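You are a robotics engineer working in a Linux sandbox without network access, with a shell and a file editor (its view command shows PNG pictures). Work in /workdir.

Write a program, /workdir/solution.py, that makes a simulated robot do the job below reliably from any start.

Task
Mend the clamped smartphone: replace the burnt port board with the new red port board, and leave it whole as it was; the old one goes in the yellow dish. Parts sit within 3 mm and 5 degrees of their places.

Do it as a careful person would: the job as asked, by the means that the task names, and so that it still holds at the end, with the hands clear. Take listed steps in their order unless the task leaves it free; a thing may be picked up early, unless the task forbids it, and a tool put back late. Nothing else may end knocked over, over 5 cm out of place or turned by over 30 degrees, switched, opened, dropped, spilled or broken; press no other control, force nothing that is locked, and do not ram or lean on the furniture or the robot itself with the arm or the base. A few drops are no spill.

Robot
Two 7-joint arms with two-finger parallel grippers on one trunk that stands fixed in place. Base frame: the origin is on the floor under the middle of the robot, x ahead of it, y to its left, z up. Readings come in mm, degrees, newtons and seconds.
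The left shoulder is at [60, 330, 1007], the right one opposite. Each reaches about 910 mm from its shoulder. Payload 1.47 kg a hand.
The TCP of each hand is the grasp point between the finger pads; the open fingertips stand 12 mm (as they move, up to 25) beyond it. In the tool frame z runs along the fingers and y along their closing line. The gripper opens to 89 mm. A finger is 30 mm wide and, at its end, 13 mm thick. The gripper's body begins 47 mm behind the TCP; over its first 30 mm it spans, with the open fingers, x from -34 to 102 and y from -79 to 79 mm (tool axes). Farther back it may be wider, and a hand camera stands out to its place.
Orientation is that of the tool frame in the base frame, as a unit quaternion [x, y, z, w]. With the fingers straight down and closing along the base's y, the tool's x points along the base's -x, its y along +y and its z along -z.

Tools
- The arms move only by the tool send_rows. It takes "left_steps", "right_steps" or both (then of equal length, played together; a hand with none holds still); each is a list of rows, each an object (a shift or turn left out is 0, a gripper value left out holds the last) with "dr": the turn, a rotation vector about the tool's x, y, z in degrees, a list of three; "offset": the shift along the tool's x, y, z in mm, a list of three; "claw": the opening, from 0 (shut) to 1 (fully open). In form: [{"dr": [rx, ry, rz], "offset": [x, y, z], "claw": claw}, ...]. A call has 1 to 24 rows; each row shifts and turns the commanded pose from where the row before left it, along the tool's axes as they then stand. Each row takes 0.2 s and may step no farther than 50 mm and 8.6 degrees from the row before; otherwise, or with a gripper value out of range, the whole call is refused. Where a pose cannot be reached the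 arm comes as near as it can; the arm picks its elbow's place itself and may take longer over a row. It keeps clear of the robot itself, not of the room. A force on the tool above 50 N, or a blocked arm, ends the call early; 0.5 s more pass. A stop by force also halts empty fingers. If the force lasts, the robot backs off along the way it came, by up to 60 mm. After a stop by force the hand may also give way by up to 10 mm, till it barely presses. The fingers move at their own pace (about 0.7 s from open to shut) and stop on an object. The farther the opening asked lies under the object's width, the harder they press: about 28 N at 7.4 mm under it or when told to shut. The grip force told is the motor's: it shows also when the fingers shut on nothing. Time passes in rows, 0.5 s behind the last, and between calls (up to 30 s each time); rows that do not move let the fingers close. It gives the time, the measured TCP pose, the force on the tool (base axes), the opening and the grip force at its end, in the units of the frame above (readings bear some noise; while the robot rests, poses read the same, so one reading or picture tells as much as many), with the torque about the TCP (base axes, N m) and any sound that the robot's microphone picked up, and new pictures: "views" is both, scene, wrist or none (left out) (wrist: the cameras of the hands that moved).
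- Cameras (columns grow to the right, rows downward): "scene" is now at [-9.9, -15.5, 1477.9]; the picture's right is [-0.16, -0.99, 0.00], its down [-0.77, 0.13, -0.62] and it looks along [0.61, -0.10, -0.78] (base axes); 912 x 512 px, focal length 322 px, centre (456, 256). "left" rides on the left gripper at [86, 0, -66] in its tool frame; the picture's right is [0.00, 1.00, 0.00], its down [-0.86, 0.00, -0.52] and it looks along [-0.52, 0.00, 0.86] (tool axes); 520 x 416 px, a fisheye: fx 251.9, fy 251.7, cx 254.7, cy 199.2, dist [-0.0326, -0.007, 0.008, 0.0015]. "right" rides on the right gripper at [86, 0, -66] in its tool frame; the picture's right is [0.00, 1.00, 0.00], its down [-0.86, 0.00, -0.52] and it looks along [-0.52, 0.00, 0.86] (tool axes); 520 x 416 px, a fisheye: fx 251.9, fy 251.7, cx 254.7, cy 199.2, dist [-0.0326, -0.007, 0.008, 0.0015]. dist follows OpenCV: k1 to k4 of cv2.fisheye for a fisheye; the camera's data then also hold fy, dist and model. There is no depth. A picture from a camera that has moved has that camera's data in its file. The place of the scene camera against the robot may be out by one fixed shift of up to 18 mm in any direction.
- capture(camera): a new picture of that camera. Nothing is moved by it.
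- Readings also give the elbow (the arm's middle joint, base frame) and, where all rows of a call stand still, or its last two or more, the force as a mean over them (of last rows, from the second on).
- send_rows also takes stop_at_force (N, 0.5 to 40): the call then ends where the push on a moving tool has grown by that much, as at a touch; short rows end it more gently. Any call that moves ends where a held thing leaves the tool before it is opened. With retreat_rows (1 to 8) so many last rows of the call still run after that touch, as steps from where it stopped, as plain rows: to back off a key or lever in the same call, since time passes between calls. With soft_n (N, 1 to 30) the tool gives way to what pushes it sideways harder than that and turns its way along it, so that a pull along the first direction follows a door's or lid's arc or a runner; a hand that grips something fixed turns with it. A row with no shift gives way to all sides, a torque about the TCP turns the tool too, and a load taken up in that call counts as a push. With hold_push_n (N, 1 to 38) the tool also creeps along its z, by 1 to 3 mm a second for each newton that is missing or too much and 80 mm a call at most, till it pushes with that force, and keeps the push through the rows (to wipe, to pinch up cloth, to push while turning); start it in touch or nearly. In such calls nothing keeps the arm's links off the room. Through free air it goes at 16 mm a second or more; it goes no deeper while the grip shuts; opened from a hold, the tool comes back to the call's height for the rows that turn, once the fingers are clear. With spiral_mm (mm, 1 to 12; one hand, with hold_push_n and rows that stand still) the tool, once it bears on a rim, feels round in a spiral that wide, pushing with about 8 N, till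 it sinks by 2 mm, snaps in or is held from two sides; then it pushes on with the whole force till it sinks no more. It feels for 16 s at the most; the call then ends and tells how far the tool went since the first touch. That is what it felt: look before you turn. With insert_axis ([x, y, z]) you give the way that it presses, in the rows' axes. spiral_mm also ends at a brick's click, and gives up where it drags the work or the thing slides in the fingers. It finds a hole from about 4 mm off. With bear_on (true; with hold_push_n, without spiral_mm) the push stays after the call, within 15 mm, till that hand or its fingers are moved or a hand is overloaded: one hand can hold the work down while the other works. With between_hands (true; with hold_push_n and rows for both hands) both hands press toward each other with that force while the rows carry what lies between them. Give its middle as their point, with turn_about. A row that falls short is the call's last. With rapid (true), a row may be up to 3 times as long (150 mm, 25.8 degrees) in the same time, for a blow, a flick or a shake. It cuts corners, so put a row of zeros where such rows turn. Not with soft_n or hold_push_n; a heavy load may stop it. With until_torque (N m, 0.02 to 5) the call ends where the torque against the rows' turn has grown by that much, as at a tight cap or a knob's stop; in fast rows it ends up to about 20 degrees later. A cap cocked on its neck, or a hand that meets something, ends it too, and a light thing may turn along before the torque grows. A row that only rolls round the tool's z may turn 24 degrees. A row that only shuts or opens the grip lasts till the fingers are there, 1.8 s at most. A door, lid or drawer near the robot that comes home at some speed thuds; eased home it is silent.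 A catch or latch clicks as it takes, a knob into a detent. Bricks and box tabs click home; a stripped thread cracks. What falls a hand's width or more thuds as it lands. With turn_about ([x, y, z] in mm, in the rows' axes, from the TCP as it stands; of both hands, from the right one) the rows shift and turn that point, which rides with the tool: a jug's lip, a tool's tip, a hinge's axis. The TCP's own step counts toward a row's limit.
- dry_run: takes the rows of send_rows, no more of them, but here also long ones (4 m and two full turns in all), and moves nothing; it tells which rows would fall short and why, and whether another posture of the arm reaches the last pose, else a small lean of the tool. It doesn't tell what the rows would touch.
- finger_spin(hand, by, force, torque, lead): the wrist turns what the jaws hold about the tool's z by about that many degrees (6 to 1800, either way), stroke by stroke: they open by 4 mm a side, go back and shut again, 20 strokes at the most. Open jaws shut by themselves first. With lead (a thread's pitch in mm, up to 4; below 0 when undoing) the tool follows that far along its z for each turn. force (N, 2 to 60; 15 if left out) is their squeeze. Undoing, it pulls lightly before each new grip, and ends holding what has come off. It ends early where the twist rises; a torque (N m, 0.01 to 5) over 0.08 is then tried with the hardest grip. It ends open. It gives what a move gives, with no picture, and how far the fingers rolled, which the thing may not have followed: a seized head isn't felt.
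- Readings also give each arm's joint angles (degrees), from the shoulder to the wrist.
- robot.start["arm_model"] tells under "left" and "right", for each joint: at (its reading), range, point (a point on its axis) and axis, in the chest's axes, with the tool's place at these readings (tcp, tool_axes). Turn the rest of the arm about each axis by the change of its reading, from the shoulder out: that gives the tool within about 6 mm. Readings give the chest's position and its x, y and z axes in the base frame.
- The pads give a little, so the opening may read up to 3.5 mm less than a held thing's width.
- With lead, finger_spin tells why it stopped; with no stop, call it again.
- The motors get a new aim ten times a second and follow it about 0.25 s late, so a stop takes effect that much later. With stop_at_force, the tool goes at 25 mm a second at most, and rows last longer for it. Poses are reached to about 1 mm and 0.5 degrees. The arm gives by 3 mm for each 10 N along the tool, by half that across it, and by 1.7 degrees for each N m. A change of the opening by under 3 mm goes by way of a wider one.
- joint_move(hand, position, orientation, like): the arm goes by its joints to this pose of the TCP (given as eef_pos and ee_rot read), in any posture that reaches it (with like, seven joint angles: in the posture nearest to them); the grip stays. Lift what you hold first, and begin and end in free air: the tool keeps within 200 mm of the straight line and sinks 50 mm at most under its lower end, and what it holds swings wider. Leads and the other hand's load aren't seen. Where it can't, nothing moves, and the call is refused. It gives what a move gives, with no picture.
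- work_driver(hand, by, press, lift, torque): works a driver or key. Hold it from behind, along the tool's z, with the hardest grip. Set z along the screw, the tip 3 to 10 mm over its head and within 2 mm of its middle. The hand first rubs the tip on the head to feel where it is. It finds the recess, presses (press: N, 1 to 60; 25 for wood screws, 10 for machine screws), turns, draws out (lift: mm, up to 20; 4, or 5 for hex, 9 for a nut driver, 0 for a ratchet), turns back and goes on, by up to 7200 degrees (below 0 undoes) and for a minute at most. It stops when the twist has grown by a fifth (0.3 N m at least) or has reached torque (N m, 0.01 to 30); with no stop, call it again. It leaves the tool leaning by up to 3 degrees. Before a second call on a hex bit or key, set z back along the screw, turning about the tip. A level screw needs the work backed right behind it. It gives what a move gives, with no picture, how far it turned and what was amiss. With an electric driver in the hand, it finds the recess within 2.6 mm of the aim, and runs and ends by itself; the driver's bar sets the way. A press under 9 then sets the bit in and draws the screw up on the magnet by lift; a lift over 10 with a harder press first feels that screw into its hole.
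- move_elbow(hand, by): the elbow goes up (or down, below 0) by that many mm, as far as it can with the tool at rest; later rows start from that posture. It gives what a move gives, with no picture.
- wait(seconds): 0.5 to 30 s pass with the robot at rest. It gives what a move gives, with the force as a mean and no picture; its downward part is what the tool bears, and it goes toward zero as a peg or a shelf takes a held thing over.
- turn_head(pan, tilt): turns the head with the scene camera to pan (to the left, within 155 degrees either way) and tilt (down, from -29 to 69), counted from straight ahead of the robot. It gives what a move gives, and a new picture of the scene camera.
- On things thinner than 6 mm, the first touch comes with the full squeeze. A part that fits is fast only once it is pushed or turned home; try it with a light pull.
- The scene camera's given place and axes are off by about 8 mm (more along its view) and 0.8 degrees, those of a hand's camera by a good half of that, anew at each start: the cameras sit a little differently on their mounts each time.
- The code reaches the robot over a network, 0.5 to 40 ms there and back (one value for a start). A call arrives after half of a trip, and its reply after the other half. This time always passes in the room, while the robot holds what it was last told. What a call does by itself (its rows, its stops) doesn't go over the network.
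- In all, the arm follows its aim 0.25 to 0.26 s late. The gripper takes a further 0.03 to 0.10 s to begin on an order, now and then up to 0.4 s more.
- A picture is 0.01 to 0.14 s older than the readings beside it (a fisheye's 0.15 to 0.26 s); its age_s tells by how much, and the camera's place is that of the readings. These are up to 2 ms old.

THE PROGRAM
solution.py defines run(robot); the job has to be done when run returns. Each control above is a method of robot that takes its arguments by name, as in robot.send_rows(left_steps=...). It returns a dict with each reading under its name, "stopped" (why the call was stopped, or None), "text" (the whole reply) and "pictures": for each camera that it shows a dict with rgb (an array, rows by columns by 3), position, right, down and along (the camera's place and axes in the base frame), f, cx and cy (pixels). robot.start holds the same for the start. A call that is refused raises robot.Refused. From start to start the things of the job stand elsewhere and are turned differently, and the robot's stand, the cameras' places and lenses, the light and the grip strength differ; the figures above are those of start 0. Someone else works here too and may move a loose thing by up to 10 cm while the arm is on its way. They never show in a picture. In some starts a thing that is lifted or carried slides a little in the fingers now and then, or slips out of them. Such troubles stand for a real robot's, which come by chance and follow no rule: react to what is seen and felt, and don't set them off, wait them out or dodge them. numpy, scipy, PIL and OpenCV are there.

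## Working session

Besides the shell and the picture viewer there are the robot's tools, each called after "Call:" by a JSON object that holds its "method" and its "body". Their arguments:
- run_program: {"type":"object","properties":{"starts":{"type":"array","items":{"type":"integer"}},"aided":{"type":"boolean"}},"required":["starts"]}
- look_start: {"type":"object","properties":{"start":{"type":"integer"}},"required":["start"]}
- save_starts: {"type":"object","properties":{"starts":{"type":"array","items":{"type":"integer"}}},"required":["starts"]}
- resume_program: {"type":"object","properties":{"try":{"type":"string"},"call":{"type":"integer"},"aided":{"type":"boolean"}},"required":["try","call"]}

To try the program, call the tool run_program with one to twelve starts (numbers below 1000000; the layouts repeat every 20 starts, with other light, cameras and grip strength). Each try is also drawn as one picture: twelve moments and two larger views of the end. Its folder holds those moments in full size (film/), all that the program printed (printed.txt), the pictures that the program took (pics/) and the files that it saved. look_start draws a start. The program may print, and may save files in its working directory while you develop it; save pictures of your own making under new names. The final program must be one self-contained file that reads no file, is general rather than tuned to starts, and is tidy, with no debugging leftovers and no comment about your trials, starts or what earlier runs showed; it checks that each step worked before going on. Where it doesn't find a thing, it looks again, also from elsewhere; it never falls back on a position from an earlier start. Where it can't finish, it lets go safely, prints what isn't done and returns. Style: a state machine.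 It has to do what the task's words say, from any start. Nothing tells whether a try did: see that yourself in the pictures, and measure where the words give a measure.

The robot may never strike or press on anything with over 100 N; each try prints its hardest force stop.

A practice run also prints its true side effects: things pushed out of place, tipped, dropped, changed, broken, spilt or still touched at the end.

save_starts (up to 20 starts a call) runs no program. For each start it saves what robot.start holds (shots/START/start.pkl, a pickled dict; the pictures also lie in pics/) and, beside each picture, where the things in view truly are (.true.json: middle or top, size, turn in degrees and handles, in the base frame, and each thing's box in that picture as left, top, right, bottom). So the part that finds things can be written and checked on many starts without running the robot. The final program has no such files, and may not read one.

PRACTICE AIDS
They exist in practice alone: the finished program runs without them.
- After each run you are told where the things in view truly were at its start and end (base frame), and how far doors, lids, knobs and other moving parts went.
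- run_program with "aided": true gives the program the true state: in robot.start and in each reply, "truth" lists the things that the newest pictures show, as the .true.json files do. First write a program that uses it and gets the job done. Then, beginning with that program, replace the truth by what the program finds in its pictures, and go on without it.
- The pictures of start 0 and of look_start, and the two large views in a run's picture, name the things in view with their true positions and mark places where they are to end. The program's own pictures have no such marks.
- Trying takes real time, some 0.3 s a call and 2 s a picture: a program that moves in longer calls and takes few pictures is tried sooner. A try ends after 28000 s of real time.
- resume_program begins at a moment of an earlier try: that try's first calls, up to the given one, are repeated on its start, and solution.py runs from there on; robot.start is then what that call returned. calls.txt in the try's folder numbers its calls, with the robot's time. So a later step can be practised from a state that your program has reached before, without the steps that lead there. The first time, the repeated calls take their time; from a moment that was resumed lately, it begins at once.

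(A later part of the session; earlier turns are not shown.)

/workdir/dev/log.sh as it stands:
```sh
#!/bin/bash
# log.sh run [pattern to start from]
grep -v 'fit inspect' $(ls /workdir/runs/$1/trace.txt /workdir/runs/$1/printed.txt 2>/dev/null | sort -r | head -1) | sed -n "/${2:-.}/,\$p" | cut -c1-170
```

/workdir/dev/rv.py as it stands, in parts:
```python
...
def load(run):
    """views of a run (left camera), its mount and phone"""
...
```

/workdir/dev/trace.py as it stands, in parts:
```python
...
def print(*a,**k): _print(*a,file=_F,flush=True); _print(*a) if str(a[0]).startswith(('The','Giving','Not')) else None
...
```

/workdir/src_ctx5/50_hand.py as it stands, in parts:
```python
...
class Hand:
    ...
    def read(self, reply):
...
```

Call:
{"method": "run_program", "body": {"starts": [100,101,102,103,104,105,106,107,108,109,110,111], "aided": true}}

```text
start 100: the program ran to its end; ended at 424 s after 327 calls; force stops 0; side effects: none; picture: runs/033_start100/film.png
truly, at the start (base frame, mm): red port board middle [578.0, -41.0, 794.0], turned -26.0 degrees; back shell middle [495.0, 43.0, 807.0], turned -45.0 degrees; yellow dish top [651.0, -134.0, 784.0], turned -45.0 degrees; felt cleaning pad middle [587.0, 220.0, 788.0]; board rest middle [578.0, -41.0, 786.0], turned -26.0 degrees; yellow dish middle [651.0, -134.0, 791.0], turned -45.0 degrees; white parts tray middle [693.0, 128.0, 790.0], turned -45.0 degrees; steel tweezers middle [768.0, 81.0, 784.0], turned 50.0 degrees; tweezer leg middle [756.0, 71.0, 784.0], turned to -0.0 degrees (shut 0.0, open 4.0)
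truly, at the end (base frame, mm): back shell middle [495.0, 43.0, 807.0], turned -45.0 degrees; burnt port board middle [652.0, -133.0, 786.0], turned -36.0 degrees; yellow dish top [650.0, -133.0, 784.0], turned -45.0 degrees; board rest middle [578.0, -41.0, 786.0], turned -26.0 degrees; yellow dish middle [650.0, -133.0, 791.0], turned -45.0 degrees; white parts tray middle [693.0, 128.0, 790.0], turned -45.0 degrees; felt cleaning pad middle [587.0, 220.0, 788.0]; precision screwdriver middle [831.0, 47.0, 788.0], turned 39.0 degrees; charging board middle [845.0, -59.0, 788.0], turned -37.0 degrees; fitted battery middle [877.0, -16.0, 788.0], turned -37.0 degrees; red scrap tray middle [799.0, 262.0, 800.0], turned -45.0 degrees; open phone middle [884.0, -7.0, 787.0], turned -37.0 degrees
truly, parts that move: tweezer leg turns from 0 (shut) to 4 (open) degrees: -0 at the start, -0 to -0 on the way, -0 at the end; left brown drawer slides from 0 (shut) to 340 (open) mm: 0 at the start, 0 to 0 on the way, 0 at the end
The phone is mended and the burnt board lies in the dish.

start 101: the program ran to its end; ended at 434 s after 338 calls; force stops 0; side effects: none; picture: runs/033_start101/film.png
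truly, at the start (base frame, mm): red port board middle [711.0, 97.0, 794.0], turned -64.0 degrees; back shell middle [601.0, 149.0, 807.0], turned -45.0 degrees; yellow dish top [757.0, -28.0, 784.0], turned -45.0 degrees; felt cleaning pad middle [693.0, 326.0, 788.0]; white parts tray middle [799.0, 234.0, 790.0], turned -45.0 degrees
truly, at the end (base frame, mm): back shell middle [601.0, 149.0, 807.0], turned -45.0 degrees; burnt port board middle [757.0, -28.0, 786.0], turned -26.0 degrees; yellow dish top [757.0, -28.0, 784.0], turned -45.0 degrees; board rest middle [711.0, 97.0, 786.0], turned -64.0 degrees; felt cleaning pad middle [693.0, 326.0, 788.0]; white parts tray middle [799.0, 234.0, 790.0], turned -45.0 degrees; yellow dish middle [757.0, -28.0, 791.0], turned -45.0 degrees; precision screwdriver middle [937.0, 153.0, 788.0], turned 39.0 degrees; charging board middle [951.0, 48.0, 788.0], turned -37.0 degrees; red scrap tray middle [905.0, 368.0, 800.0], turned -45.0 degrees; fitted battery middle [983.0, 90.0, 788.0], turned -37.0 degrees
truly, parts that move: tweezer leg turns from 0 (shut) to 4 (open) degrees: -0 at the start, -0 to -0 on the way, -0 at the end; left brown drawer slides from 0 (shut) to 340 (open) mm: 0 at the start, 0 to 0 on the way, 0 at the end
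The battery left the fingers.
The phone is mended and the burnt board lies in the dish.

start 102: the program ran to its end; ended at 456 s after 344 calls; force stops 0; side effects: none; picture: runs/033_start102/film.png
truly, at the start (base frame, mm): red port board middle [578.0, -45.0, 794.0], turned -45.0 degrees; back shell middle [530.0, 78.0, 807.0], turned -45.0 degrees; yellow dish top [686.0, -99.0, 784.0], turned -45.0 degrees; board rest middle [578.0, -45.0, 786.0], turned -45.0 degrees; felt cleaning pad middle [622.0, 255.0, 788.0]; yellow dish middle [686.0, -99.0, 791.0], turned -45.0 degrees; white parts tray middle [728.0, 163.0, 790.0], turned -45.0 degrees
truly, at the end (base frame, mm): back shell middle [530.0, 78.0, 807.0], turned -45.0 degrees; burnt port board middle [687.0, -98.0, 786.0], turned -32.0 degrees; yellow dish top [686.0, -99.0, 784.0], turned -45.0 degrees; board rest middle [578.0, -45.0, 786.0], turned -45.0 degrees; felt cleaning pad middle [622.0, 255.0, 788.0]; white parts tray middle [728.0, 163.0, 790.0], turned -45.0 degrees; yellow dish middle [686.0, -99.0, 791.0], turned -45.0 degrees; tweezer leg middle [791.0, 106.0, 784.0], turned to -0.0 degrees (shut 0.0, open 4.0); precision screwdriver middle [867.0, 82.0, 788.0], turned 39.0 degrees; charging board middle [880.0, -23.0, 788.0], turned -37.0 degrees; fitted battery middle [912.0, 19.0, 788.0], turned -37.0 degrees; red scrap tray middle [834.0, 297.0, 800.0], turned -45.0 degrees; open phone middle [919.0, 29.0, 787.0], turned -37.0 degrees
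truly, parts that move: tweezer leg turns from 0 (shut) to 4 (open) degrees: -0 at the start, -0 to -0 on the way, -0 at the end; left brown drawer slides from 0 (shut) to 340 (open) mm: 0 at the start, 0 to 0 on the way, 0 at the end
The battery left the fingers.
The phone is mended and the burnt board lies in the dish.

start 103: the program ran to its end; ended at 423 s after 319 calls; force stops 0; side effects: none; picture: runs/033_start103/film.png
truly, at the start (base frame, mm): red port board middle [596.0, 56.0, 794.0], turned -17.0 degrees; back shell middle [530.0, 148.0, 807.0], turned -45.0 degrees; yellow dish top [686.0, -28.0, 784.0], turned -45.0 degrees; board rest middle [596.0, 56.0, 786.0], turned -17.0 degrees; yellow dish middle [686.0, -28.0, 791.0], turned -45.0 degrees; felt cleaning pad middle [622.0, 325.0, 788.0]; white parts tray middle [728.0, 233.0, 790.0], turned -45.0 degrees
truly, at the end (base frame, mm): back shell middle [530.0, 148.0, 807.0], turned -45.0 degrees; burnt port board middle [687.0, -29.0, 786.0], turned -28.0 degrees; yellow dish top [685.0, -28.0, 784.0], turned -45.0 degrees; board rest middle [596.0, 56.0, 786.0], turned -17.0 degrees; white parts tray middle [728.0, 233.0, 790.0], turned -45.0 degrees; yellow dish middle [685.0, -28.0, 791.0], turned -45.0 degrees; felt cleaning pad middle [622.0, 325.0, 788.0]; steel tweezers middle [804.0, 186.0, 784.0], turned 50.0 degrees; tweezer leg middle [791.0, 177.0, 784.0], turned to -0.0 degrees (shut 0.0, open 4.0); precision screwdriver middle [867.0, 153.0, 788.0], turned 39.0 degrees; charging board middle [880.0, 47.0, 788.0], turned -37.0 degrees; fitted battery middle [912.0, 90.0, 788.0], turned -37.0 degrees; open phone middle [919.0, 99.0, 787.0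], turned -37.0 degrees; red scrap tray middle [834.0, 368.0, 800.0], turned -45.0 degrees; rubber work mat middle [958.0, 67.0, 781.0], turned -45.0 degrees
truly, parts that move: tweezer leg turns from 0 (shut) to 4 (open) degrees: -0 at the start, -0 to -0 on the way, -0 at the end
The phone is mended and the burnt board lies in the dish.

start 104: the program ran to its end; ended at 517 s after 396 calls; force stops 0; side effects: none; picture: runs/033_start104/film.png
truly, at the start (base frame, mm): red port board middle [648.0, 29.0, 794.0], turned -36.0 degrees; back shell middle [601.0, 148.0, 807.0], turned -45.0 degrees; yellow dish top [757.0, -28.0, 784.0], turned -45.0 degrees; board rest middle [648.0, 29.0, 786.0], turned -36.0 degrees; yellow dish middle [757.0, -28.0, 791.0], turned -45.0 degrees
truly, at the end (base frame, mm): back shell middle [601.0, 148.0, 807.0], turned -45.0 degrees; burnt port board middle [758.0, -28.0, 786.0], turned -25.0 degrees; yellow dish top [756.0, -29.0, 784.0], turned -45.0 degrees; board rest middle [648.0, 29.0, 786.0], turned -36.0 degrees; felt cleaning pad middle [693.0, 325.0, 788.0]; white parts tray middle [799.0, 233.0, 790.0], turned -45.0 degrees; yellow dish middle [756.0, -29.0, 791.0], turned -45.0 degrees; tweezer leg middle [862.0, 177.0, 784.0], turned to -0.0 degrees (shut 0.0, open 4.0); precision screwdriver middle [938.0, 153.0, 788.0], turned 39.0 degrees; charging board middle [951.0, 47.0, 788.0], turned -37.0 degrees; red scrap tray middle [905.0, 368.0, 800.0], turned -45.0 degrees; fitted battery middle [983.0, 90.0, 788.0], turned -37.0 degrees
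truly, parts that move: tweezer leg turns from 0 (shut) to 4 (open) degrees: -0 at the start, -0 to -0 on the way, -0 at the end; left brown drawer slides from 0 (shut) to 340 (open) mm: 0 at the start, 0 to 0 on the way, 0 at the end
The phone is mended and the burnt board lies in the dish.

start 105: the program ran to its end; ended at 337 s after 211 calls; force stops 0; side effects: none; picture: runs/033_start105/film.png
truly, at the start (base frame, mm): red port board middle [580.0, -6.0, 794.0], turned -27.0 degrees; back shell middle [495.0, 43.0, 807.0], turned -45.0 degrees; yellow dish top [651.0, -134.0, 784.0], turned -45.0 degrees; yellow dish middle [651.0, -134.0, 791.0], turned -45.0 degrees; board rest middle [580.0, -6.0, 786.0], turned -27.0 degrees; felt cleaning pad middle [587.0, 220.0, 788.0]
truly, at the end (base frame, mm): red port board middle [569.0, -25.0, 787.0], turned -15.0 degrees; speaker module middle [367.0, 71.0, 782.0], turned -45.0 degrees; pouch battery middle [411.0, 112.0, 783.0], turned -45.0 degrees; aerial frame middle [463.0, 165.0, 783.0], turned -45.0 degrees; back shell middle [367.0, 214.0, 784.0], turned -45.0 degrees; burnt port board middle [651.0, -135.0, 786.0], turned -36.0 degrees; yellow dish top [650.0, -133.0, 784.0], turned -45.0 degrees; board rest middle [580.0, -6.0, 786.0], turned -27.0 degrees; yellow dish middle [650.0, -133.0, 791.0], turned -45.0 degrees; white parts tray middle [693.0, 128.0, 790.0], turned -45.0 degrees; felt cleaning pad middle [587.0, 220.0, 788.0]; steel tweezers middle [768.0, 81.0, 784.0], turned 50.0 degrees; tweezer leg middle [756.0, 71.0, 784.0], turned to -0.0 degrees (shut 0.0, open 4.0); precision screwdriver middle [831.0, 47.0, 788.0], turned 39.0 degrees; charging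 board middle [845.0, -59.0, 788.0], turned -37.0 degrees; fitted battery middle [877.0, -16.0, 788.0], turned -37.0 degrees
truly, parts that move: tweezer leg turns from 0 (shut) to 4 (open) degrees: -0 at the start, -0 to -0 on the way, -0 at the end; left brown drawer slides from 0 (shut) to 340 (open) mm: 0 at the start, 0 to 0 on the way, 0 at the end
The red port board left the fingers.
Giving up: the red port board was not found
Not done: insert the red port board.
Not done: insert the speaker.
Not done: insert the battery.
Not done: insert the aerial frame.
Not done: insert the back shell.

start 106: the program ran to its end; ended at 497 s after 394 calls; force stops 0; side effects: none; picture: runs/033_start106/film.png
truly, at the start (base frame, mm): red port board middle [533.0, -52.0, 794.0], turned -23.0 degrees; back shell middle [495.0, 43.0, 807.0], turned -45.0 degrees; yellow dish top [651.0, -134.0, 784.0], turned -45.0 degrees; felt cleaning pad middle [587.0, 220.0, 788.0]; board rest middle [533.0, -52.0, 786.0], turned -23.0 degrees; white parts tray middle [693.0, 128.0, 790.0], turned -45.0 degrees; yellow dish middle [651.0, -134.0, 791.0], turned -45.0 degrees; steel tweezers middle [768.0, 81.0, 784.0], turned 50.0 degrees; tweezer leg middle [756.0, 71.0, 784.0], turned to -0.0 degrees (shut 0.0, open 4.0)
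truly, at the end (base frame, mm): back shell middle [495.0, 43.0, 807.0], turned -45.0 degrees; burnt port board middle [651.0, -133.0, 786.0], turned -36.0 degrees; yellow dish top [651.0, -134.0, 784.0], turned -45.0 degrees; board rest middle [533.0, -52.0, 786.0], turned -23.0 degrees; white parts tray middle [693.0, 128.0, 790.0], turned -45.0 degrees; yellow dish middle [651.0, -134.0, 791.0], turned -45.0 degrees; felt cleaning pad middle [587.0, 220.0, 788.0]; tweezer leg middle [756.0, 71.0, 784.0], turned to -0.0 degrees (shut 0.0, open 4.0); precision screwdriver middle [831.0, 47.0, 788.0], turned 39.0 degrees; charging board middle [845.0, -59.0, 788.0], turned -37.0 degrees; fitted battery middle [877.0, -16.0, 788.0], turned -37.0 degrees; red scrap tray middle [799.0, 262.0, 800.0], turned -45.0 degrees; open phone middle [884.0, -7.0, 787.0], turned -37.0 degrees
truly, parts that move: tweezer leg turns from 0 (shut) to 4 (open) degrees: -0 at the start, -0 to -0 on the way, -0 at the end; left brown drawer slides from 0 (shut) to 340 (open) mm: 0 at the start, 0 to 0 on the way, 0 at the end
The burnt port board left the fingers.
The battery left the fingers.
The phone is mended and the burnt board lies in the dish.

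start 107: the program ran to its end; ended at 480 s after 379 calls; force stops 0; side effects: none; picture: runs/033_start107/film.png
truly, at the start (base frame, mm): red port board middle [552.0, 43.0, 794.0], turned -28.0 degrees; back shell middle [495.0, 113.0, 807.0], turned -45.0 degrees; yellow dish top [651.0, -63.0, 784.0], turned -45.0 degrees; felt cleaning pad middle [587.0, 290.0, 788.0]; board rest middle [552.0, 43.0, 786.0], turned -28.0 degrees; white parts tray middle [693.0, 198.0, 790.0], turned -45.0 degrees; yellow dish middle [651.0, -63.0, 791.0], turned -45.0 degrees; steel tweezers middle [768.0, 151.0, 784.0], turned 50.0 degrees; tweezer leg middle [756.0, 141.0, 784.0], turned to -0.0 degrees (shut 0.0, open 4.0)
truly, at the end (base frame, mm): back shell middle [495.0, 113.0, 807.0], turned -45.0 degrees; burnt port board middle [651.0, -62.0, 786.0], turned -32.0 degrees; yellow dish top [650.0, -63.0, 784.0], turned -45.0 degrees; board rest middle [552.0, 43.0, 786.0], turned -28.0 degrees; yellow dish middle [650.0, -63.0, 791.0], turned -45.0 degrees; white parts tray middle [693.0, 198.0, 790.0], turned -45.0 degrees; felt cleaning pad middle [587.0, 290.0, 788.0]; precision screwdriver middle [831.0, 118.0, 788.0], turned 39.0 degrees; charging board middle [845.0, 12.0, 788.0], turned -37.0 degrees; fitted battery middle [877.0, 55.0, 788.0], turned -37.0 degrees; open phone middle [884.0, 64.0, 787.0], turned -37.0 degrees; red scrap tray middle [799.0, 333.0, 800.0], turned -45.0 degrees; rubber work mat middle [923.0, 32.0, 781.0], turned -45.0 degrees
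truly, parts that move: tweezer leg turns from 0 (shut) to 4 (open) degrees: -0 at the start, -0 to -0 on the way, -0 at the end
The battery left the fingers.
The battery left the fingers.
The phone is mended and the burnt board lies in the dish.

start 108: the program ran to its end; ended at 458 s after 346 calls; force stops 0; side effects: none; picture: runs/033_start108/film.png
truly, at the start (base frame, mm): red port board middle [564.0, 18.0, 794.0], turned -55.0 degrees; back shell middle [495.0, 113.0, 807.0], turned -45.0 degrees; yellow dish top [651.0, -64.0, 784.0], turned -45.0 degrees; felt cleaning pad middle [587.0, 290.0, 788.0]; board rest middle [564.0, 18.0, 786.0], turned -55.0 degrees; yellow dish middle [651.0, -64.0, 791.0], turned -45.0 degrees; white parts tray middle [693.0, 198.0, 790.0], turned -45.0 degrees
truly, at the end (base frame, mm): back shell middle [495.0, 113.0, 807.0], turned -45.0 degrees; burnt port board middle [650.0, -64.0, 786.0], turned -33.0 degrees; yellow dish top [651.0, -64.0, 784.0], turned -45.0 degrees; board rest middle [564.0, 18.0, 786.0], turned -55.0 degrees; yellow dish middle [651.0, -64.0, 791.0], turned -45.0 degrees; white parts tray middle [693.0, 198.0, 790.0], turned -45.0 degrees; felt cleaning pad middle [587.0, 290.0, 788.0]; precision screwdriver middle [831.0, 117.0, 788.0], turned 39.0 degrees; charging board middle [845.0, 12.0, 788.0], turned -37.0 degrees; fitted battery middle [877.0, 54.0, 788.0], turned -37.0 degrees; open phone middle [884.0, 64.0, 787.0], turned -37.0 degrees; red scrap tray middle [799.0, 332.0, 800.0], turned -45.0 degrees; rubber work mat middle [923.0, 32.0, 781.0], turned -45.0 degrees
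truly, parts that move: tweezer leg turns from 0 (shut) to 4 (open) degrees: -0 at the start, -0 to -0 on the way, -0 at the end
The phone is mended and the burnt board lies in the dish.

start 109: the program ran to its end; ended at 417 s after 311 calls; force stops 0; side effects: none; picture: runs/033_start109/film.png
truly, at the start (base frame, mm): red port board middle [647.0, 14.0, 794.0], turned -23.0 degrees; back shell middle [530.0, 78.0, 807.0], turned -45.0 degrees; yellow dish top [686.0, -99.0, 784.0], turned -45.0 degrees; felt cleaning pad middle [622.0, 255.0, 788.0]; board rest middle [647.0, 14.0, 786.0], turned -23.0 degrees
truly, at the end (base frame, mm): back shell middle [530.0, 78.0, 807.0], turned -45.0 degrees; burnt port board middle [688.0, -99.0, 786.0], turned -32.0 degrees; yellow dish top [685.0, -99.0, 784.0], turned -45.0 degrees; board rest middle [647.0, 14.0, 786.0], turned -23.0 degrees; felt cleaning pad middle [622.0, 255.0, 788.0]; white parts tray middle [728.0, 163.0, 790.0], turned -45.0 degrees; yellow dish middle [685.0, -99.0, 791.0], turned -45.0 degrees; steel tweezers middle [804.0, 116.0, 784.0], turned 50.0 degrees; tweezer leg middle [791.0, 106.0, 784.0], turned to -0.0 degrees (shut 0.0, open 4.0); charging board middle [880.0, -23.0, 788.0], turned -37.0 degrees; fitted battery middle [912.0, 19.0, 788.0], turned -37.0 degrees; red scrap tray middle [834.0, 297.0, 800.0], turned -45.0 degrees; open phone middle [919.0, 28.0, 787.0], turned -37.0 degrees
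truly, parts that move: tweezer leg turns from 0 (shut) to 4 (open) degrees: -0 at the start, -0 to -0 on the way, -0 at the end; left brown drawer slides from 0 (shut) to 340 (open) mm: 0 at the start, 0 to 0 on the way, 0 at the end
The phone is mended and the burnt board lies in the dish.

start 110: the program ran to its end; ended at 485 s after 384 calls; force stops 0; side effects: none; picture: runs/033_start110/film.png
truly, at the start (base frame, mm): red port board middle [550.0, 23.0, 794.0], turned -35.0 degrees; back shell middle [495.0, 113.0, 807.0], turned -45.0 degrees; yellow dish top [651.0, -64.0, 784.0], turned -45.0 degrees; board rest middle [550.0, 23.0, 786.0], turned -35.0 degrees; yellow dish middle [651.0, -64.0, 791.0], turned -45.0 degrees; felt cleaning pad middle [587.0, 290.0, 788.0]; white parts tray middle [693.0, 198.0, 790.0], turned -45.0 degrees
truly, at the end (base frame, mm): back shell middle [495.0, 113.0, 807.0], turned -45.0 degrees; burnt port board middle [649.0, -62.0, 786.0], turned -32.0 degrees; yellow dish top [651.0, -64.0, 784.0], turned -45.0 degrees; board rest middle [550.0, 23.0, 786.0], turned -35.0 degrees; yellow dish middle [651.0, -64.0, 791.0], turned -45.0 degrees; white parts tray middle [693.0, 198.0, 790.0], turned -45.0 degrees; steel tweezers middle [768.0, 151.0, 784.0], turned 50.0 degrees; tweezer leg middle [756.0, 141.0, 784.0], turned to -0.0 degrees (shut 0.0, open 4.0); felt cleaning pad middle [587.0, 290.0, 788.0]; precision screwdriver middle [831.0, 117.0, 788.0], turned 39.0 degrees; charging board middle [845.0, 12.0, 788.0], turned -37.0 degrees; fitted battery middle [877.0, 54.0, 788.0], turned -37.0 degrees; open phone middle [884.0, 64.0, 787.0], turned -37.0 degrees; red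 scrap tray middle [799.0, 332.0, 800.0], turned -45.0 degrees; rubber work mat middle [923.0, 32.0, 781.0], turned -45.0 degrees
truly, parts that move: tweezer leg turns from 0 (shut) to 4 (open) degrees: -0 at the start, -0 to -0 on the way, -0 at the end
The phone is mended and the burnt board lies in the dish.

start 111: the program ran to its end; ended at 431 s after 338 calls; force stops 0; side effects: none; picture: runs/033_start111/film.png
truly, at the start (base frame, mm): red port board middle [637.0, 58.0, 794.0], turned -17.0 degrees; back shell middle [566.0, 113.0, 807.0], turned -45.0 degrees; yellow dish top [721.0, -63.0, 784.0], turned -45.0 degrees; felt cleaning pad middle [657.0, 290.0, 788.0]; board rest middle [637.0, 58.0, 786.0], turned -17.0 degrees
truly, at the end (base frame, mm): back shell middle [566.0, 113.0, 807.0], turned -45.0 degrees; burnt port board middle [721.0, -64.0, 786.0], turned -29.0 degrees; yellow dish top [721.0, -63.0, 784.0], turned -45.0 degrees; board rest middle [637.0, 58.0, 786.0], turned -17.0 degrees; felt cleaning pad middle [657.0, 290.0, 788.0]; white parts tray middle [764.0, 198.0, 790.0], turned -45.0 degrees; yellow dish middle [721.0, -63.0, 791.0], turned -45.0 degrees; steel tweezers middle [839.0, 151.0, 784.0], turned 50.0 degrees; tweezer leg middle [826.0, 142.0, 784.0], turned to -0.0 degrees (shut 0.0, open 4.0); precision screwdriver middle [902.0, 118.0, 788.0], turned 39.0 degrees; charging board middle [916.0, 12.0, 788.0], turned -37.0 degrees; red scrap tray middle [870.0, 333.0, 800.0], turned -45.0 degrees; fitted battery middle [948.0, 55.0, 788.0], turned -37.0 degrees; open phone middle [955.0, 64.0, 787.0], turned -37.0 degrees
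truly, parts that move: tweezer leg turns from 0 (shut) to 4 (open) degrees: -0 at the start, -0 to -0 on the way, -0 at the end; left brown drawer slides from 0 (shut) to 340 (open) mm: 0 at the start, 0 to 0 on the way, 0 at the end
The burnt port board left the fingers.
The phone is mended and the burnt board lies in the dish.
```

```bash
cd /workdir; ls runs/033_start105; dev/log.sh 033_start105 'DISCARD burnt' | head -80; cat dev/m10.py dev/rv.py
```

```text
calls.txt
film
film.png
pics
printed.txt
solution.py
trace.txt
[208] DISCARD burnt port board -> FIND (235.4,-14.6,4.0;6.8) pop open 5 
[212]    fit sight_dish DISH 1 3 (234.3,-14.1,0.0;180.0) s0.99 v1.00 pic 38
[220] FIND burnt port board -> NEXT (235.6,-14.7,4.0;8.6) pop open 5 q [53. 60.]
[226] FIND red port board -> GRIP (93.9,26.0,12.0;18.3)  open 5 q [58. 41.]
[230]    fit grip NEW_BOARD 1 3 (94.3,26.1,12.0;18.0) s1.00 v1.00 pic 43
[233]    feel lower_to_board 1.5 False tips [90.12 22.47 10.27] part  w 23.5
[235]    close 12.5 w 17.0 gf 13.5 tip -1.47 fz -0.4
[236] GRIP red port board -> INSERT (94.3,26.1,12.0;18.0)  open 5 
[238]    STOP stopped in row 5 (left hand): the held thing left the tool; the commanded pose is now the measured one f [ 0.6 -1.1  0.9] w 12.2
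[238]       TRUE red port board [100.   4.   7.] 30 180
The red port board left the fingers.
[243]    candidates [] pic 44
[250]    candidates ['(100.1,-5.0,65.6;-169.6 t25.7)'] pic 45
[258]    candidates [] pic 46
[265]    candidates [] pic 47
[271]    candidates [] pic 48
[279]    candidates ['(114.9,13.9,21.5;-149.2 t19.7)'] pic 49
[288]    candidates [] pic 50
[294]    candidates [] pic 51
[303]    candidates [] pic 52
[311]    candidates [] pic 53
[321]    candidates [] pic 54
[329]    candidates [] pic 55
Giving up: the red port board was not found
Not done: insert the red port board.
Not done: insert the speaker.
Not done: insert the battery.
Not done: insert the aerial frame.
Not done: insert the back shell.
exec(open('/workdir/dev/rv.py').read())
vs,mount,phone=load(sys.argv[1])
ims=[vs[int(k)-2]['rgb'] for k in sys.argv[2:]]
save('m10',ims,3)
exec(open('/workdir/dev/env.py').read())
import re
def load(run):
    """views of a run (left camera), its mount and phone"""
    txt=open(f'/workdir/runs/{run}/printed.txt').read()
    m=re.search(r'calibrate \[(.*?)\] \[(.*?)\] (\S+)',txt)
    mount=np.array(m[1].split(),float); phone=Pose.flat(*map(float,m[2].split()),float(m[3]))
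    vs=[]
    for f in sorted(glob.glob(f'/workdir/runs/{run}/pics/*_left.png'),key=lambda f:int(os.path.basename(f).split('_')[0]))[1:]:
        d=json.load(open(f[:-4]+'.json')); d['rgb']=cv2.imread(f)[...,::-1].copy()
        vs.append(d)
    return vs,mount,phone
```

```bash
cd /workdir; for k in 100 101 102 103 104 106 107 108 109 110 111; do echo "== $k"; grep -E '^\[[0-9]+\] (FIND|GRIP|RESCUE|PARK|DISCARD|INSERT|PRESS|DRAG)|STOP' runs/033_start$k/trace.txt | sed -E 's/^\[[0-9]+\] +//; s/ (port board|frame)//; s/back //' | awk '{ if ($1=="STOP") printf "!STOP! "; else if ($1!="FIND") printf "%s:%s%s ", substr($1,1,3), substr($2,1,3), ($1=="INSERT" && $4=="PARK")?"(X)":"" } END {print ""}'; done
```

```text
== 100
GRI:she PAR:she GRI:aer PAR:aer GRI:bat PAR:bat GRI:spe PAR:spe GRI:bur DIS:bur GRI:red INS:red PRE:red GRI:spe INS:spe PRE:spe GRI:bat INS:bat PRE:bat GRI:aer INS:aer PRE:aer GRI:she INS:she PRE:she 
== 101
GRI:she PAR:she GRI:aer PAR:aer GRI:bat PAR:bat GRI:spe PAR:spe GRI:bur DIS:bur GRI:red INS:red PRE:red GRI:spe INS:spe PRE:spe GRI:bat !STOP! PRE:bat GRI:aer INS:aer PRE:aer GRI:she INS:she PRE:she 
== 102
GRI:she PAR:she GRI:aer PAR:aer GRI:bat PAR:bat GRI:spe PAR:spe GRI:bur DIS:bur GRI:red INS:red PRE:red GRI:spe INS:spe PRE:spe !STOP! GRI:bat INS:bat PRE:bat GRI:aer INS:aer PRE:aer GRI:she INS:she PRE:she 
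== 103
GRI:she PAR:she GRI:aer PAR:aer GRI:bat PAR:bat GRI:spe PAR:spe GRI:bur DIS:bur GRI:red INS:red PRE:red GRI:spe INS:spe PRE:spe GRI:bat INS:bat PRE:bat GRI:aer INS:aer PRE:aer GRI:she INS:she PRE:she 
== 104
GRI:she PAR:she GRI:aer PAR:aer GRI:bat PAR:bat GRI:spe PAR:spe GRI:bur DIS:bur GRI:red INS:red PRE:red GRI:spe PAR:spe GRI:spe PAR:spe GRI:spe INS:spe PRE:spe GRI:bat INS:bat PRE:bat GRI:aer GRI:aer INS:aer PRE:aer GRI:she INS:she PRE:she 
== 106
GRI:she PAR:she GRI:aer PAR:aer GRI:bat PAR:bat GRI:spe PAR:spe GRI:bur !STOP! GRI:bur DIS:bur GRI:red INS:red PRE:red GRI:spe INS:spe PRE:spe !STOP! GRI:bat INS:bat PRE:bat GRI:aer INS:aer PRE:aer GRI:she INS:she PRE:she 
== 107
GRI:she PAR:she GRI:aer PAR:aer !STOP! GRI:bat PAR:bat GRI:spe PAR:spe GRI:bur DIS:bur GRI:red INS:red PRE:red GRI:spe INS:spe PRE:spe !STOP! GRI:bat INS:bat PRE:bat GRI:aer INS:aer PRE:aer GRI:she INS:she PRE:she 
== 108
GRI:she PAR:she GRI:aer PAR:aer GRI:bat PAR:bat GRI:spe PAR:spe GRI:bur DIS:bur GRI:red INS:red PRE:red GRI:spe INS:spe PRE:spe GRI:bat INS:bat PRE:bat GRI:aer GRI:aer INS:aer PRE:aer GRI:she INS:she PRE:she 
== 109
GRI:she PAR:she GRI:aer PAR:aer GRI:bat PAR:bat GRI:spe PAR:spe GRI:bur DIS:bur GRI:red INS:red PRE:red GRI:spe INS:spe PRE:spe GRI:bat INS:bat PRE:bat GRI:aer INS:aer PRE:aer GRI:she INS:she PRE:she 
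== 110
GRI:she PAR:she GRI:aer PAR:aer GRI:bat PAR:bat GRI:spe PAR:spe GRI:bur DIS:bur GRI:red INS:red PRE:red GRI:spe PAR:spe GRI:spe INS:spe PRE:spe GRI:bat INS:bat PRE:bat GRI:aer PAR:aer GRI:aer INS:aer PRE:aer GRI:she INS:she PRE:she 
== 111
GRI:she PAR:she GRI:aer PAR:aer GRI:bat PAR:bat GRI:spe PAR:spe GRI:bur DIS:bur GRI:red INS:red PRE:red GRI:spe INS:spe PRE:spe GRI:bat INS:bat PRE:bat GRI:aer INS:aer PRE:aer GRI:she INS:she PRE:she 
```

```bash
cd /workdir; for k in 101 102 106 107 111; do echo "== $k"; grep -v 'fit inspect' runs/033_start$k/trace.txt | grep -B5 -A4 'left the fingers' | cut -c1-200 | sed 's/; the commanded pose is now the measured one//'; done
```

```text
== 101
[338]    fit measure_hold BATTERY 1 3 (-0.2,-6.7,35.1;0.2 t0.2) s0.86 v0.88 pic 57
[338]    fit measure_hold BATTERY 1 4 (-0.1,-7.1,35.7;0.2 t0.2) s0.90 v0.89 pic 57
[338]    hold change [-0.1  -0.16 -0.    0.    0.   -0.01] True
[339]    STOP stopped in row 3 (left hand): the held thing left the tool f [-0.9  0.1 -0.1] w 36.4
[339]       TRUE pouch battery [ 1. -7. 30.] 1 6
The battery left the fingers.
[340]       TRUE pouch battery [-0. -7. 28.] 1 0
[345] FIND battery -> PRESS (-0.4,-7.5,24.9;0.8)  open 3 q [51. 32.]
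[349]     heard: snap
[349]    feel press 3.0 True tips [-0.05 -7.15 28.7 ] part  w 0.0
== 102
[320]    fit grip BATTERY 1 3 (-109.8,-9.8,0.0;-0.0) s1.00 v1.00 pic 56
[322]    feel lower_beside 2.5 False tips [-109.34   -9.91    3.2 ] part  w 52.9
[323]       TRUE pouch battery [-104.   -8.    4.] 0 2
[323]    close 36.0 w 36.9 gf 2.1 tip 4.76 fz 4.8
[324]    STOP stopped in row 3 (left hand): the held thing left the tool f [0.2 0.8 1.1] w 35.9
The battery left the fingers.
[329]    candidates ['(-103.6,-9.6,-0.5;-0.1)', '(-85.1,-48.2,26.6;97.1 t28.2)', '(-94.6,-31.9,52.5;95.1 t34.3)'] pic 57
[338] FIND battery -> GRIP (-103.6,-9.6,0.0;-0.1)  open 3 q [52.  4.]
[342]    fit grip BATTERY 1 3 (-103.5,-9.7,0.0;-0.0) s1.00 v1.00 pic 59
[345]    feel lower_beside 2.5 False tips [-104.17   -9.84    3.1 ] part  w 52.9
== 106
[205]    feel lower_to_board 1.5 True tips [ -5.02 -49.11  24.51] part  w 19.7
[206]    close 15.0 w 16.5 gf 3.5 tip 1.04 fz 2.9
[207]     heard: pop
[207] GRIP burnt port board -> DISCARD (-0.2,-49.0,23.4;-0.2) pop open 5 
[212]    STOP stopped in row 4 (left hand): the held thing left the tool f [-1.4 -0.1 -1. ] w 14.9
The burnt port board left the fingers.
[217]    fit sight_dish DISH 1 3 (234.9,-15.3,0.0;-179.9) s0.93 v1.00 pic 37
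[221]    candidates ['(157.3,10.3,0.1;-10.7)', '(128.7,15.4,1.6;170.0 t3.1)', '(169.7,-7.6,-2.2;89.6 t21.7)'] pic 38
[228] FIND burnt port board -> GRIP (157.2,10.2,0.0;-10.7) pop open 5 q [54. 54.]
[232]    fit grip OLD_BOARD 1 3 (156.9,10.4,0.0;-10.8) s0.69 v1.00 pic 40
--
[356]    fit grip BATTERY 1 3 (-110.5,-10.2,0.0;0.1) s0.97 v1.00 pic 60
[358]    feel lower_beside 2.5 False tips [-110.37   -9.61    1.75] part  w 52.6
[360]       TRUE pouch battery [-105.   -9.    4.] 0 2
[360]    close 36.0 w 37.0 gf 4.2 tip 4.67 fz 7.1
[361]    STOP stopped in row 3 (left hand): the held thing left the tool f [ 1.   0.1 -0.2] w 35.8
The battery left the fingers.
[366]    candidates ['(-105.9,-9.7,-0.3;0.4)', '(-88.1,-42.7,30.3;96.9 t27.1)', '(-90.5,-31.0,37.3;92.7 t27.4)'] pic 61
[373] FIND battery -> GRIP (-105.8,-9.8,0.0;0.3)  open 3 q [55.  1.]
[377]    fit grip BATTERY 1 3 (-105.9,-9.9,0.0;0.3) s1.00 v1.00 pic 63
[380]    feel lower_beside 2.5 False tips [-104.81   -9.92    3.68] part  w 52.8
== 107
[127] FIND battery -> GRIP (-0.3,-7.0,23.4;0.1)  open 2 q [56. 14.]
[130]    fit grip BATTERY 1 3 (-0.4,-7.1,23.4;0.0) s0.98 v1.00 pic 25
[133]    feel lower_beside 2.5 False tips [-0.01 -7.04 26.35] part  w 52.6
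[134]    close 36.0 w 45.6 gf 17.7 tip 3.34 fz 2.8
[135]    STOP stopped in row 3 (left hand): the held thing left the tool f [ 0.  -0.2  0. ] w 35.7
The battery left the fingers.
[141] FIND battery -> GRIP (-0.2,-7.2,23.4;0.1)  open 2 q [54. 14.]
[144]    fit grip BATTERY 1 3 (-0.4,-7.1,23.4;0.1) s0.97 v1.00 pic 28
[147]    feel lower_beside 2.5 False tips [-0.46 -6.98 26.2 ] part  w 52.3
[148]     heard: pop
--
[330]    fit grip BATTERY 1 3 (-110.2,-10.6,0.0;0.1) s1.00 v1.00 pic 59
[333]    feel lower_beside 2.5 False tips [-109.25  -10.31    3.99] part  w 52.8
[343]    STOP stopped in row 1 (left hand): the held thing left the tool f [-0.1 -0.7  0.7] w 34.8
[343]       TRUE pouch battery [-106.   -9.    3.] 0 0
[343]    close 36.0 w 34.8 gf 0.1 tip 4.39 fz 0.7
The battery left the fingers.
[350] FIND battery -> GRIP (-105.5,-10.1,0.0;0.3)  open 3 q [48. -5.]
[354]    fit grip BATTERY 1 3 (-105.5,-10.1,0.0;0.3) s0.99 v1.00 pic 62
[357]    feel lower_beside 2.5 False tips [-105.54   -9.39    4.6 ] part  w 52.9
[362]    close 36.0 w 46.0 gf 18.5 tip 1.89 fz 0.9
== 111
[184]    fit grip OLD_BOARD 1 3 (-0.4,-48.9,23.4;-0.1) s0.87 v1.00 pic 36
[187]    feel lower_to_board 1.5 True tips [ -4.46 -50.05  24.  ] part  w 20.2
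[189]     heard: pop
[189]       TRUE burnt port board [  0. -49.  25.] 0 5
[189]    close 15.0 w 15.6 gf 1.7 tip 1.94 fz 2.1
The burnt port board left the fingers.
[197]    fit sight_dish DISH 1 3 (235.0,-14.7,0.0;180.0) s1.00 v1.00 pic 37
[204] FIND burnt port board -> GRIP (0.1,-49.3,24.9;6.2) pop open 5 q [83. 39.]
[206]    fit grip OLD_BOARD 1 3 (0.2,-49.1,24.9;6.1) s1.00 v1.00 pic 40
[210]    feel lower_to_board 1.5 True tips [ -3.44 -50.7   24.21] part  w 20.4
```

```bash
cd /workdir; sed -i "s#txt=open(f'/workdir/runs/{run}/printed.txt').read()#txt=''.join(open(f).read() for f in glob.glob(f'/workdir/runs/{run}/*.txt') if 'calls' not in f)#" dev/rv.py; python3 dev/m10.py 033_start105 43 44 45 49 50 51; cat dev/env.py
```

```text
import glob,pickle,json,sys,os
_src=''.join(open(f).read() for f in sorted(glob.glob('/workdir/src/[1-4]*.py')))
exec(compile(_src,'src','exec'))
U=np.array([.70711,.70711,0]); V=np.array([.70711,-.70711,0])
np.set_printoptions(precision=2,suppress=True,linewidth=200)
def save(name,ims,cols=None):
    cols=cols or len(ims); h=max(i.shape[0] for i in ims); w=max(i.shape[1] for i in ims)
    W=np.zeros((h*((len(ims)+cols-1)//cols),w*cols,3),np.uint8)
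    for k,i in enumerate(ims): W[(k//cols)*h:(k//cols)*h+i.shape[0],(k%cols)*w:(k%cols)*w+i.shape[1]]=np.clip(i,0,255)
    cv2.imwrite('/workdir/pics/'+name+'.png',W[...,::-1])
def overlay(view,shape,pose,size=460,pad=12,text=None):
    e=find_edges(view,shape,pose,0.8)
    px=view.project(pose.apply(shape.points)); lo=px.min(0)-pad; hi=px.max(0)+pad
    s=size/max(hi-lo); M=np.array([[s,0,-lo[0]*s],[0,s,-lo[1]*s]])
    im=cv2.warpAffine(view.data['rgb'],M,tuple(int(v) for v in (hi-lo)*s),flags=cv2.INTER_CUBIC)
    for q in px: cv2.circle(im,tuple(int(v*16) for v in (q-lo)*s),16,(0,120,255),-1,cv2.LINE_AA,4)
    m=e.misses(pose)
    for q,k in zip(e.pixels,m): cv2.circle(im,tuple(int(v*16) for v in (q-lo)*s),20,(0,255,0) if abs(k)<.7 else (255,0,255),-1,cv2.LINE_AA,4)
    if text: cv2.putText(im,text,(3,14),0,0.45,(255,255,0),1)
    return im
def fp(p): 
    r=np.degrees(Rotation.from_matrix(p.levelled().R.T@p.R).as_rotvec())
    return f'{p.p} yaw {p.yaw:.2f}'+(f' tilt {r[:2]}' if p.tilt>0.01 else '')
```

View /workdir/pics/m10.png

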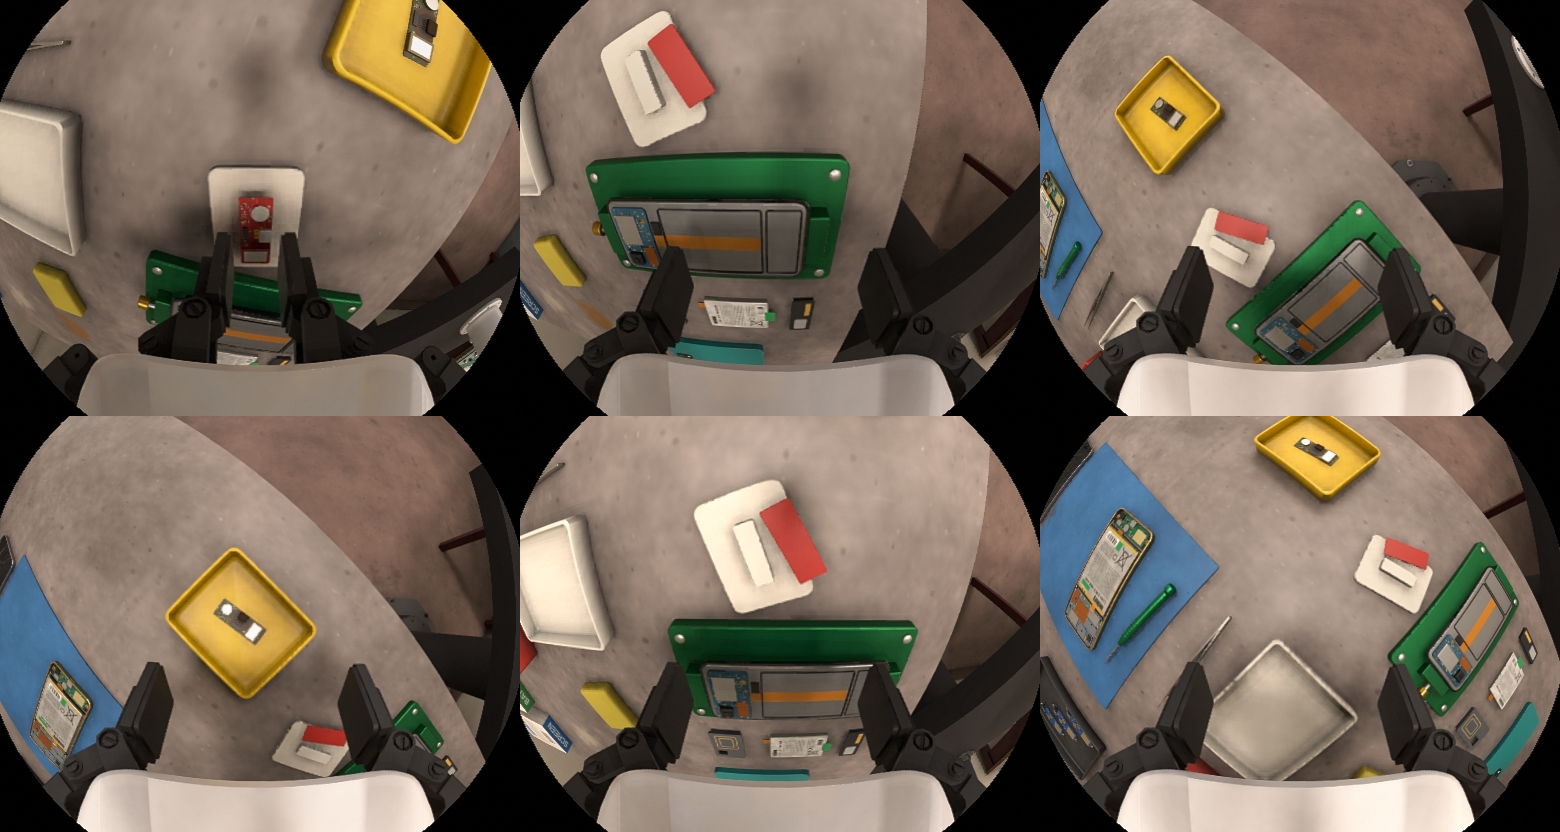

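```bash
cd /workdir; cat > dev/m13.py <<'E'
import re,sys,glob
name=sys.argv[1]
for f in sorted(sum((glob.glob(f'/workdir/runs/{r}_*/trace.txt') or glob.glob(f'/workdir/runs/{r}_*/printed.txt') for r in sys.argv[2:]),[])):
    L=open(f).read().splitlines(); cur=None
    for i,l in enumerate(L):
        m=re.search(r'FIND (.*) -> (\w+) \((.*?)\)',l)
        if m: cur=m; fe=None
        if 'feel lower_' in l: fe=l
        if ' close ' in l and cur and name in cur[1] and cur[2]=='GRIP' and fe:
            t0=int(fe[1:fe.index(']')]); t1=int(l[1:l.index(']')])
            res=next((x for x in L[i:i+8] if 'left the fingers' in x or '] GRIP' in x),'')
            print(f.split('/')[3][4:],cur[3].split(';')[0].ljust(18),re.search(r'(True|False) tips \[.*?\]',fe)[0].replace(' tips','')[:34].ljust(34),l.split('close')[1],f'dt {t1-t0}','LOST' if 'left' in res else res.split('->')[-1][:8])
E
python3 dev/m13.py battery 033 027
```

```text
start1 -0.2,-7.0,23.4     False [-0.79 -5.98 26.41]           36.0 w 45.9 gf 27.0 tip 2.27 fz 0.4 ['pop'] dt 2  PARK (-
start1 -111.3,-73.4,0.0   False [-111.05  -73.87    2.59]     36.0 w 46.1 gf 26.0 tip 2.29 fz 0.5  dt 8  INSERT 
start17 -0.4,-7.2,23.4     False [-0.31 -6.79 26.51]           36.0 w 45.9 gf 24.6 tip 2.48 fz 0.0 ['pop'] dt 1  PARK (-
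start17 -14.9,3.9,24.8     False [-15.65   3.45  27.76]        36.0 w 46.2 gf 25.0 tip 2.04 fz 0.4 ['pop'] dt 1  PARK (-
start19 -0.2,-7.3,23.4     False [-0.25 -7.46 26.13]           36.0 w 46.1 gf 27.1 tip 2.1 fz 0.5 ['pop'] dt 1  PARK (-
start4 0.1,-7.1,23.4      False [ 0.57 -6.78 26.88]           36.0 w 46.0 gf 27.0 tip 2.38 fz 0.2 ['pop'] dt 6  PARK (-
start5 -0.1,-7.1,23.4     False [ 0.42 -6.71 26.66]           36.0 w 46.1 gf 21.9 tip 2.19 fz -0.3  dt 7  PARK (0
start6 -0.2,-7.2,23.4     False [-0.17 -6.86 26.81]           36.0 w 46.0 gf 26.6 tip 2.08 fz -0.2  dt 2  PARK (-
start6 -109.3,-16.5,0.0   False [-109.58  -16.14    3.66]     36.0 w 46.2 gf 25.2 tip 2.11 fz -0.3  dt 4  INSERT 
start100 -0.2,-7.1,23.4     False [-1.27 -6.94 26.41]           36.0 w 46.0 gf 26.9 tip 2.18 fz 0.3 dt 1  PARK (-
start100 -110.2,-10.4,0.0   False [-110.14  -11.23    3.31]     36.0 w 46.3 gf 25.6 tip 1.82 fz 0.7 dt 2  INSERT 
start101 -0.2,-7.3,23.4     False [ 0.49 -6.76 26.41]           36.0 w 46.1 gf 26.6 tip 2.29 fz 0.2 dt 1  PARK (-
start101 -109.8,-9.3,0.0    False [-109.62   -9.21    2.98]     36.0 w 45.9 gf 25.7 tip 2.07 fz -0.5 dt 1  INSERT 
start102 -0.3,-6.9,23.4     False [ 0.7  -6.3  26.52]           36.0 w 45.7 gf 26.4 tip 2.05 fz 0.4 dt 1  PARK (-
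start102 -109.9,-9.7,0.0    False [-109.34   -9.91    3.2 ]     36.0 w 36.9 gf 2.1 tip 4.76 fz 4.8 dt 1 LOST
start102 -103.6,-9.6,0.0    False [-104.17   -9.84    3.1 ]     36.0 w 46.0 gf 25.4 tip 1.99 fz 0.4 dt 1  INSERT 
start103 0.0,-7.0,23.4      False [ 0.17 -7.07 23.48]           36.0 w 45.7 gf 25.8 tip 2.15 fz 0.0 dt 5  PARK (0
start103 -110.1,-9.6,0.0    False [-110.75   -9.34    3.77]     36.0 w 46.0 gf 25.5 tip 2.19 fz 0.1 dt 2  INSERT 
start104 -0.2,-7.2,23.4     False [-0.23 -6.57 26.52]           36.0 w 46.0 gf 26.6 tip 2.39 fz -0.7 dt 1  PARK (-
start104 -109.6,-10.1,0.0   False [-109.66  -10.61    2.54]     36.0 w 45.9 gf 26.2 tip 2.28 fz 0.9 dt 3  INSERT 
start105 -0.2,-7.0,23.4     False [-0.25 -8.07 26.39]           36.0 w 46.3 gf 26.7 tip 1.92 fz 0.5 dt 2  PARK (-
start106 -0.1,-7.1,23.4     False [ 0.38 -7.88 26.25]           36.0 w 46.0 gf 26.4 tip 2.19 fz 0.0 dt 2  PARK (-
start106 -110.5,-9.8,0.0    False [-110.37   -9.61    1.75]     36.0 w 37.0 gf 4.2 tip 4.67 fz 7.1 dt 2 LOST
start106 -105.8,-9.8,0.0    False [-104.81   -9.92    3.68]     36.0 w 45.8 gf 25.6 tip 1.96 fz -0.1 dt 5  INSERT 
start107 -0.3,-7.0,23.4     False [-0.01 -7.04 26.35]           36.0 w 45.6 gf 17.7 tip 3.34 fz 2.8 dt 1 LOST
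start107 -0.2,-7.2,23.4     False [-0.46 -6.98 26.2 ]           36.0 w 46.1 gf 18.7 tip 2.3 fz 0.2 dt 1  PARK (-
start107 -110.1,-10.5,0.0   False [-109.25  -10.31    3.99]     36.0 w 34.8 gf 0.1 tip 4.39 fz 0.7 dt 10 LOST
start107 -105.5,-10.1,0.0   False [-105.54   -9.39    4.6 ]     36.0 w 46.0 gf 18.5 tip 1.89 fz 0.9 dt 5  INSERT 
start108 -0.2,-7.0,23.4     False [ 0.96 -7.65 26.4 ]           36.0 w 46.2 gf 24.6 tip 2.01 fz 0.8 dt 1  PARK (-
start108 -109.5,-9.0,0.0    False [-109.72   -8.63    2.6 ]     36.0 w 46.3 gf 23.8 tip 1.82 fz -0.2 dt 6  INSERT 
start109 -0.0,-7.2,23.4     False [-0.95 -7.26 25.99]           36.0 w 46.1 gf 26.5 tip 1.99 fz 1.1 dt 2  PARK (0
start109 -110.0,-9.6,0.0    False [-110.14  -10.01    2.88]     36.0 w 46.0 gf 25.3 tip 1.88 fz 0.3 dt 2  INSERT 
start110 -0.2,-7.1,23.4     False [-1.11 -7.29 25.2 ]           36.0 w 45.9 gf 26.7 tip 2.28 fz 1.2 dt 3  PARK (-
start110 -110.3,-10.2,0.0   False [-110.35   -9.59    3.52]     36.0 w 46.1 gf 25.7 tip 2.0 fz 0.6 dt 9  INSERT 
start111 -0.2,-7.1,23.4     False [-0.64 -7.09 26.76]           36.0 w 46.0 gf 26.2 tip 2.28 fz 0.3 dt 4  PARK (-
start111 -110.9,-9.2,0.0    False [-110.51   -9.2     3.19]     36.0 w 45.8 gf 24.8 tip 2.35 fz 0.7 dt 1  INSERT 
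```

```bash
cd /workdir; python3 - <<'E'
import pickle,glob
s=pickle.load(open(sorted(glob.glob('shots/*/start.pkl'))[0],'rb'))
m=s['arm_model']['right']
print(m if not isinstance(m,dict) else {k:v for k,v in m.items()})
print([k for k in s])
print(s['text'][:1500])
E
ls dev
```

```text
{'at': [56.02, -20.2, -17.61, 113.6, -6.05, 85.75, -140.13], 'range': [[-175.0, 175.0], [-116.0, 118.0], [-175.0, 175.0], [-3.0, 181.0], [-175.0, 175.0], [-95.0, 178.0], [-175.0, 175.0]], 'point': [[60.0, -330.0, 0.0], [60.0, -330.0, 0.0], [3.4, -413.9, 275.0], [42.9, -383.8, 292.3], [314.6, -167.4, 343.8], [314.6, -167.4, 343.8], [372.9, -118.8, 246.8]], 'axis': [[0.0, 0.0, 1.0], [-0.8292, 0.5589, 0.0], [-0.193, -0.2864, 0.9385], [-0.6317, 0.7682, 0.1045], [0.7653, 0.6394, -0.074], [-0.6412, 0.7674, -0.0007], [0.0005, -0.0004, -1.0]], 'slides': [False, False, False, False, False, False, False], 'tcp': [373.0, -118.8, 97.0], 'tool_axes': [[-1.0, -0.0002, -0.0005], [-0.0002, 1.0, -0.0004], [0.0005, -0.0004, -1.0]]}
['stopped', 'text', 'time_s', 'left_eef_pos', 'left_ee_rot', 'left_ft_force', 'left_wrist_torque', 'left_grip_width', 'left_grasp_force', 'left_joint angles', 'left_elbow', 'right_eef_pos', 'right_ee_rot', 'right_ft_force', 'right_wrist_torque', 'right_grip_width', 'right_grasp_force', 'right_joint angles', 'right_elbow', 'chest position', 'chest axes', 'head pan, tilt', 'pictures', 'arm_model']
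time_s: 0.0
left_eef_pos: [439.4, 145.1, 1068.1]
left_ee_rot: [0.0, 1.0, 0.0, 0.0]
left_ft_force: [0.2, 0.0, -0.4]
left_wrist_torque: [-0.02, -0.01, -0.02]
left_grip_width: 88.9
left_grasp_force: 0.1
left_joint angles: [94.2, -23.2, -56.3, 111.4, -19.3, 82.4, -137.2]
left_elbow: [106.7, 415.1, 1287.7]
right_eef_pos: [373.2, -118.8, 1103.9]
right_ee_rot: [0.0, 1.0, 0.0, 0.0]
right_ft_force: [-0.6, -0.6, -0.2]
right_wrist_torque: [0.02, 0.0, -0.02]
right_grip_width: 89.0
right_grasp_force: 0.1
right_joint angles: [56.0, -20.2, -17.6, 113.6, -6.1, 85.7, -140.1]
right_elbow: [44.2, -385.7, 1296.9]
chest position: [0.0, -0.0, 1007.1]
chest axes: [[1.0, 0.0004, 0.0], [-0.0004, 1.0, 0.0], [0.0, 0.0, 1.0]]
head pan, tilt: [-9.5, 51.5]
cal0.py
cases.pkl
cases.py
d0.npy
drop.py
drops.sh
e1.py
e10.py
e11.py
e12.py
e2.py
e3.py
e4.py
e5.py
e6.py
e7.py
e8.py
e9.py
env.py
ev.py
ev2.py
ev3.py
ev4.py
lib0.py
log.sh
m1.py
m10.py
m11.py
m12.py
m13.py
m2.py
m3.py
m4.py
m5.py
m6.py
m7.py
m8.py
m9.py
mk.sh
mont.py
quiet.py
rv.py
trace.py
vis0.py
x0.py
x1.py
x2.py
x3.py
x4.py
x5.py
x_probe.py
y1.py
y2.py
y3.py
```

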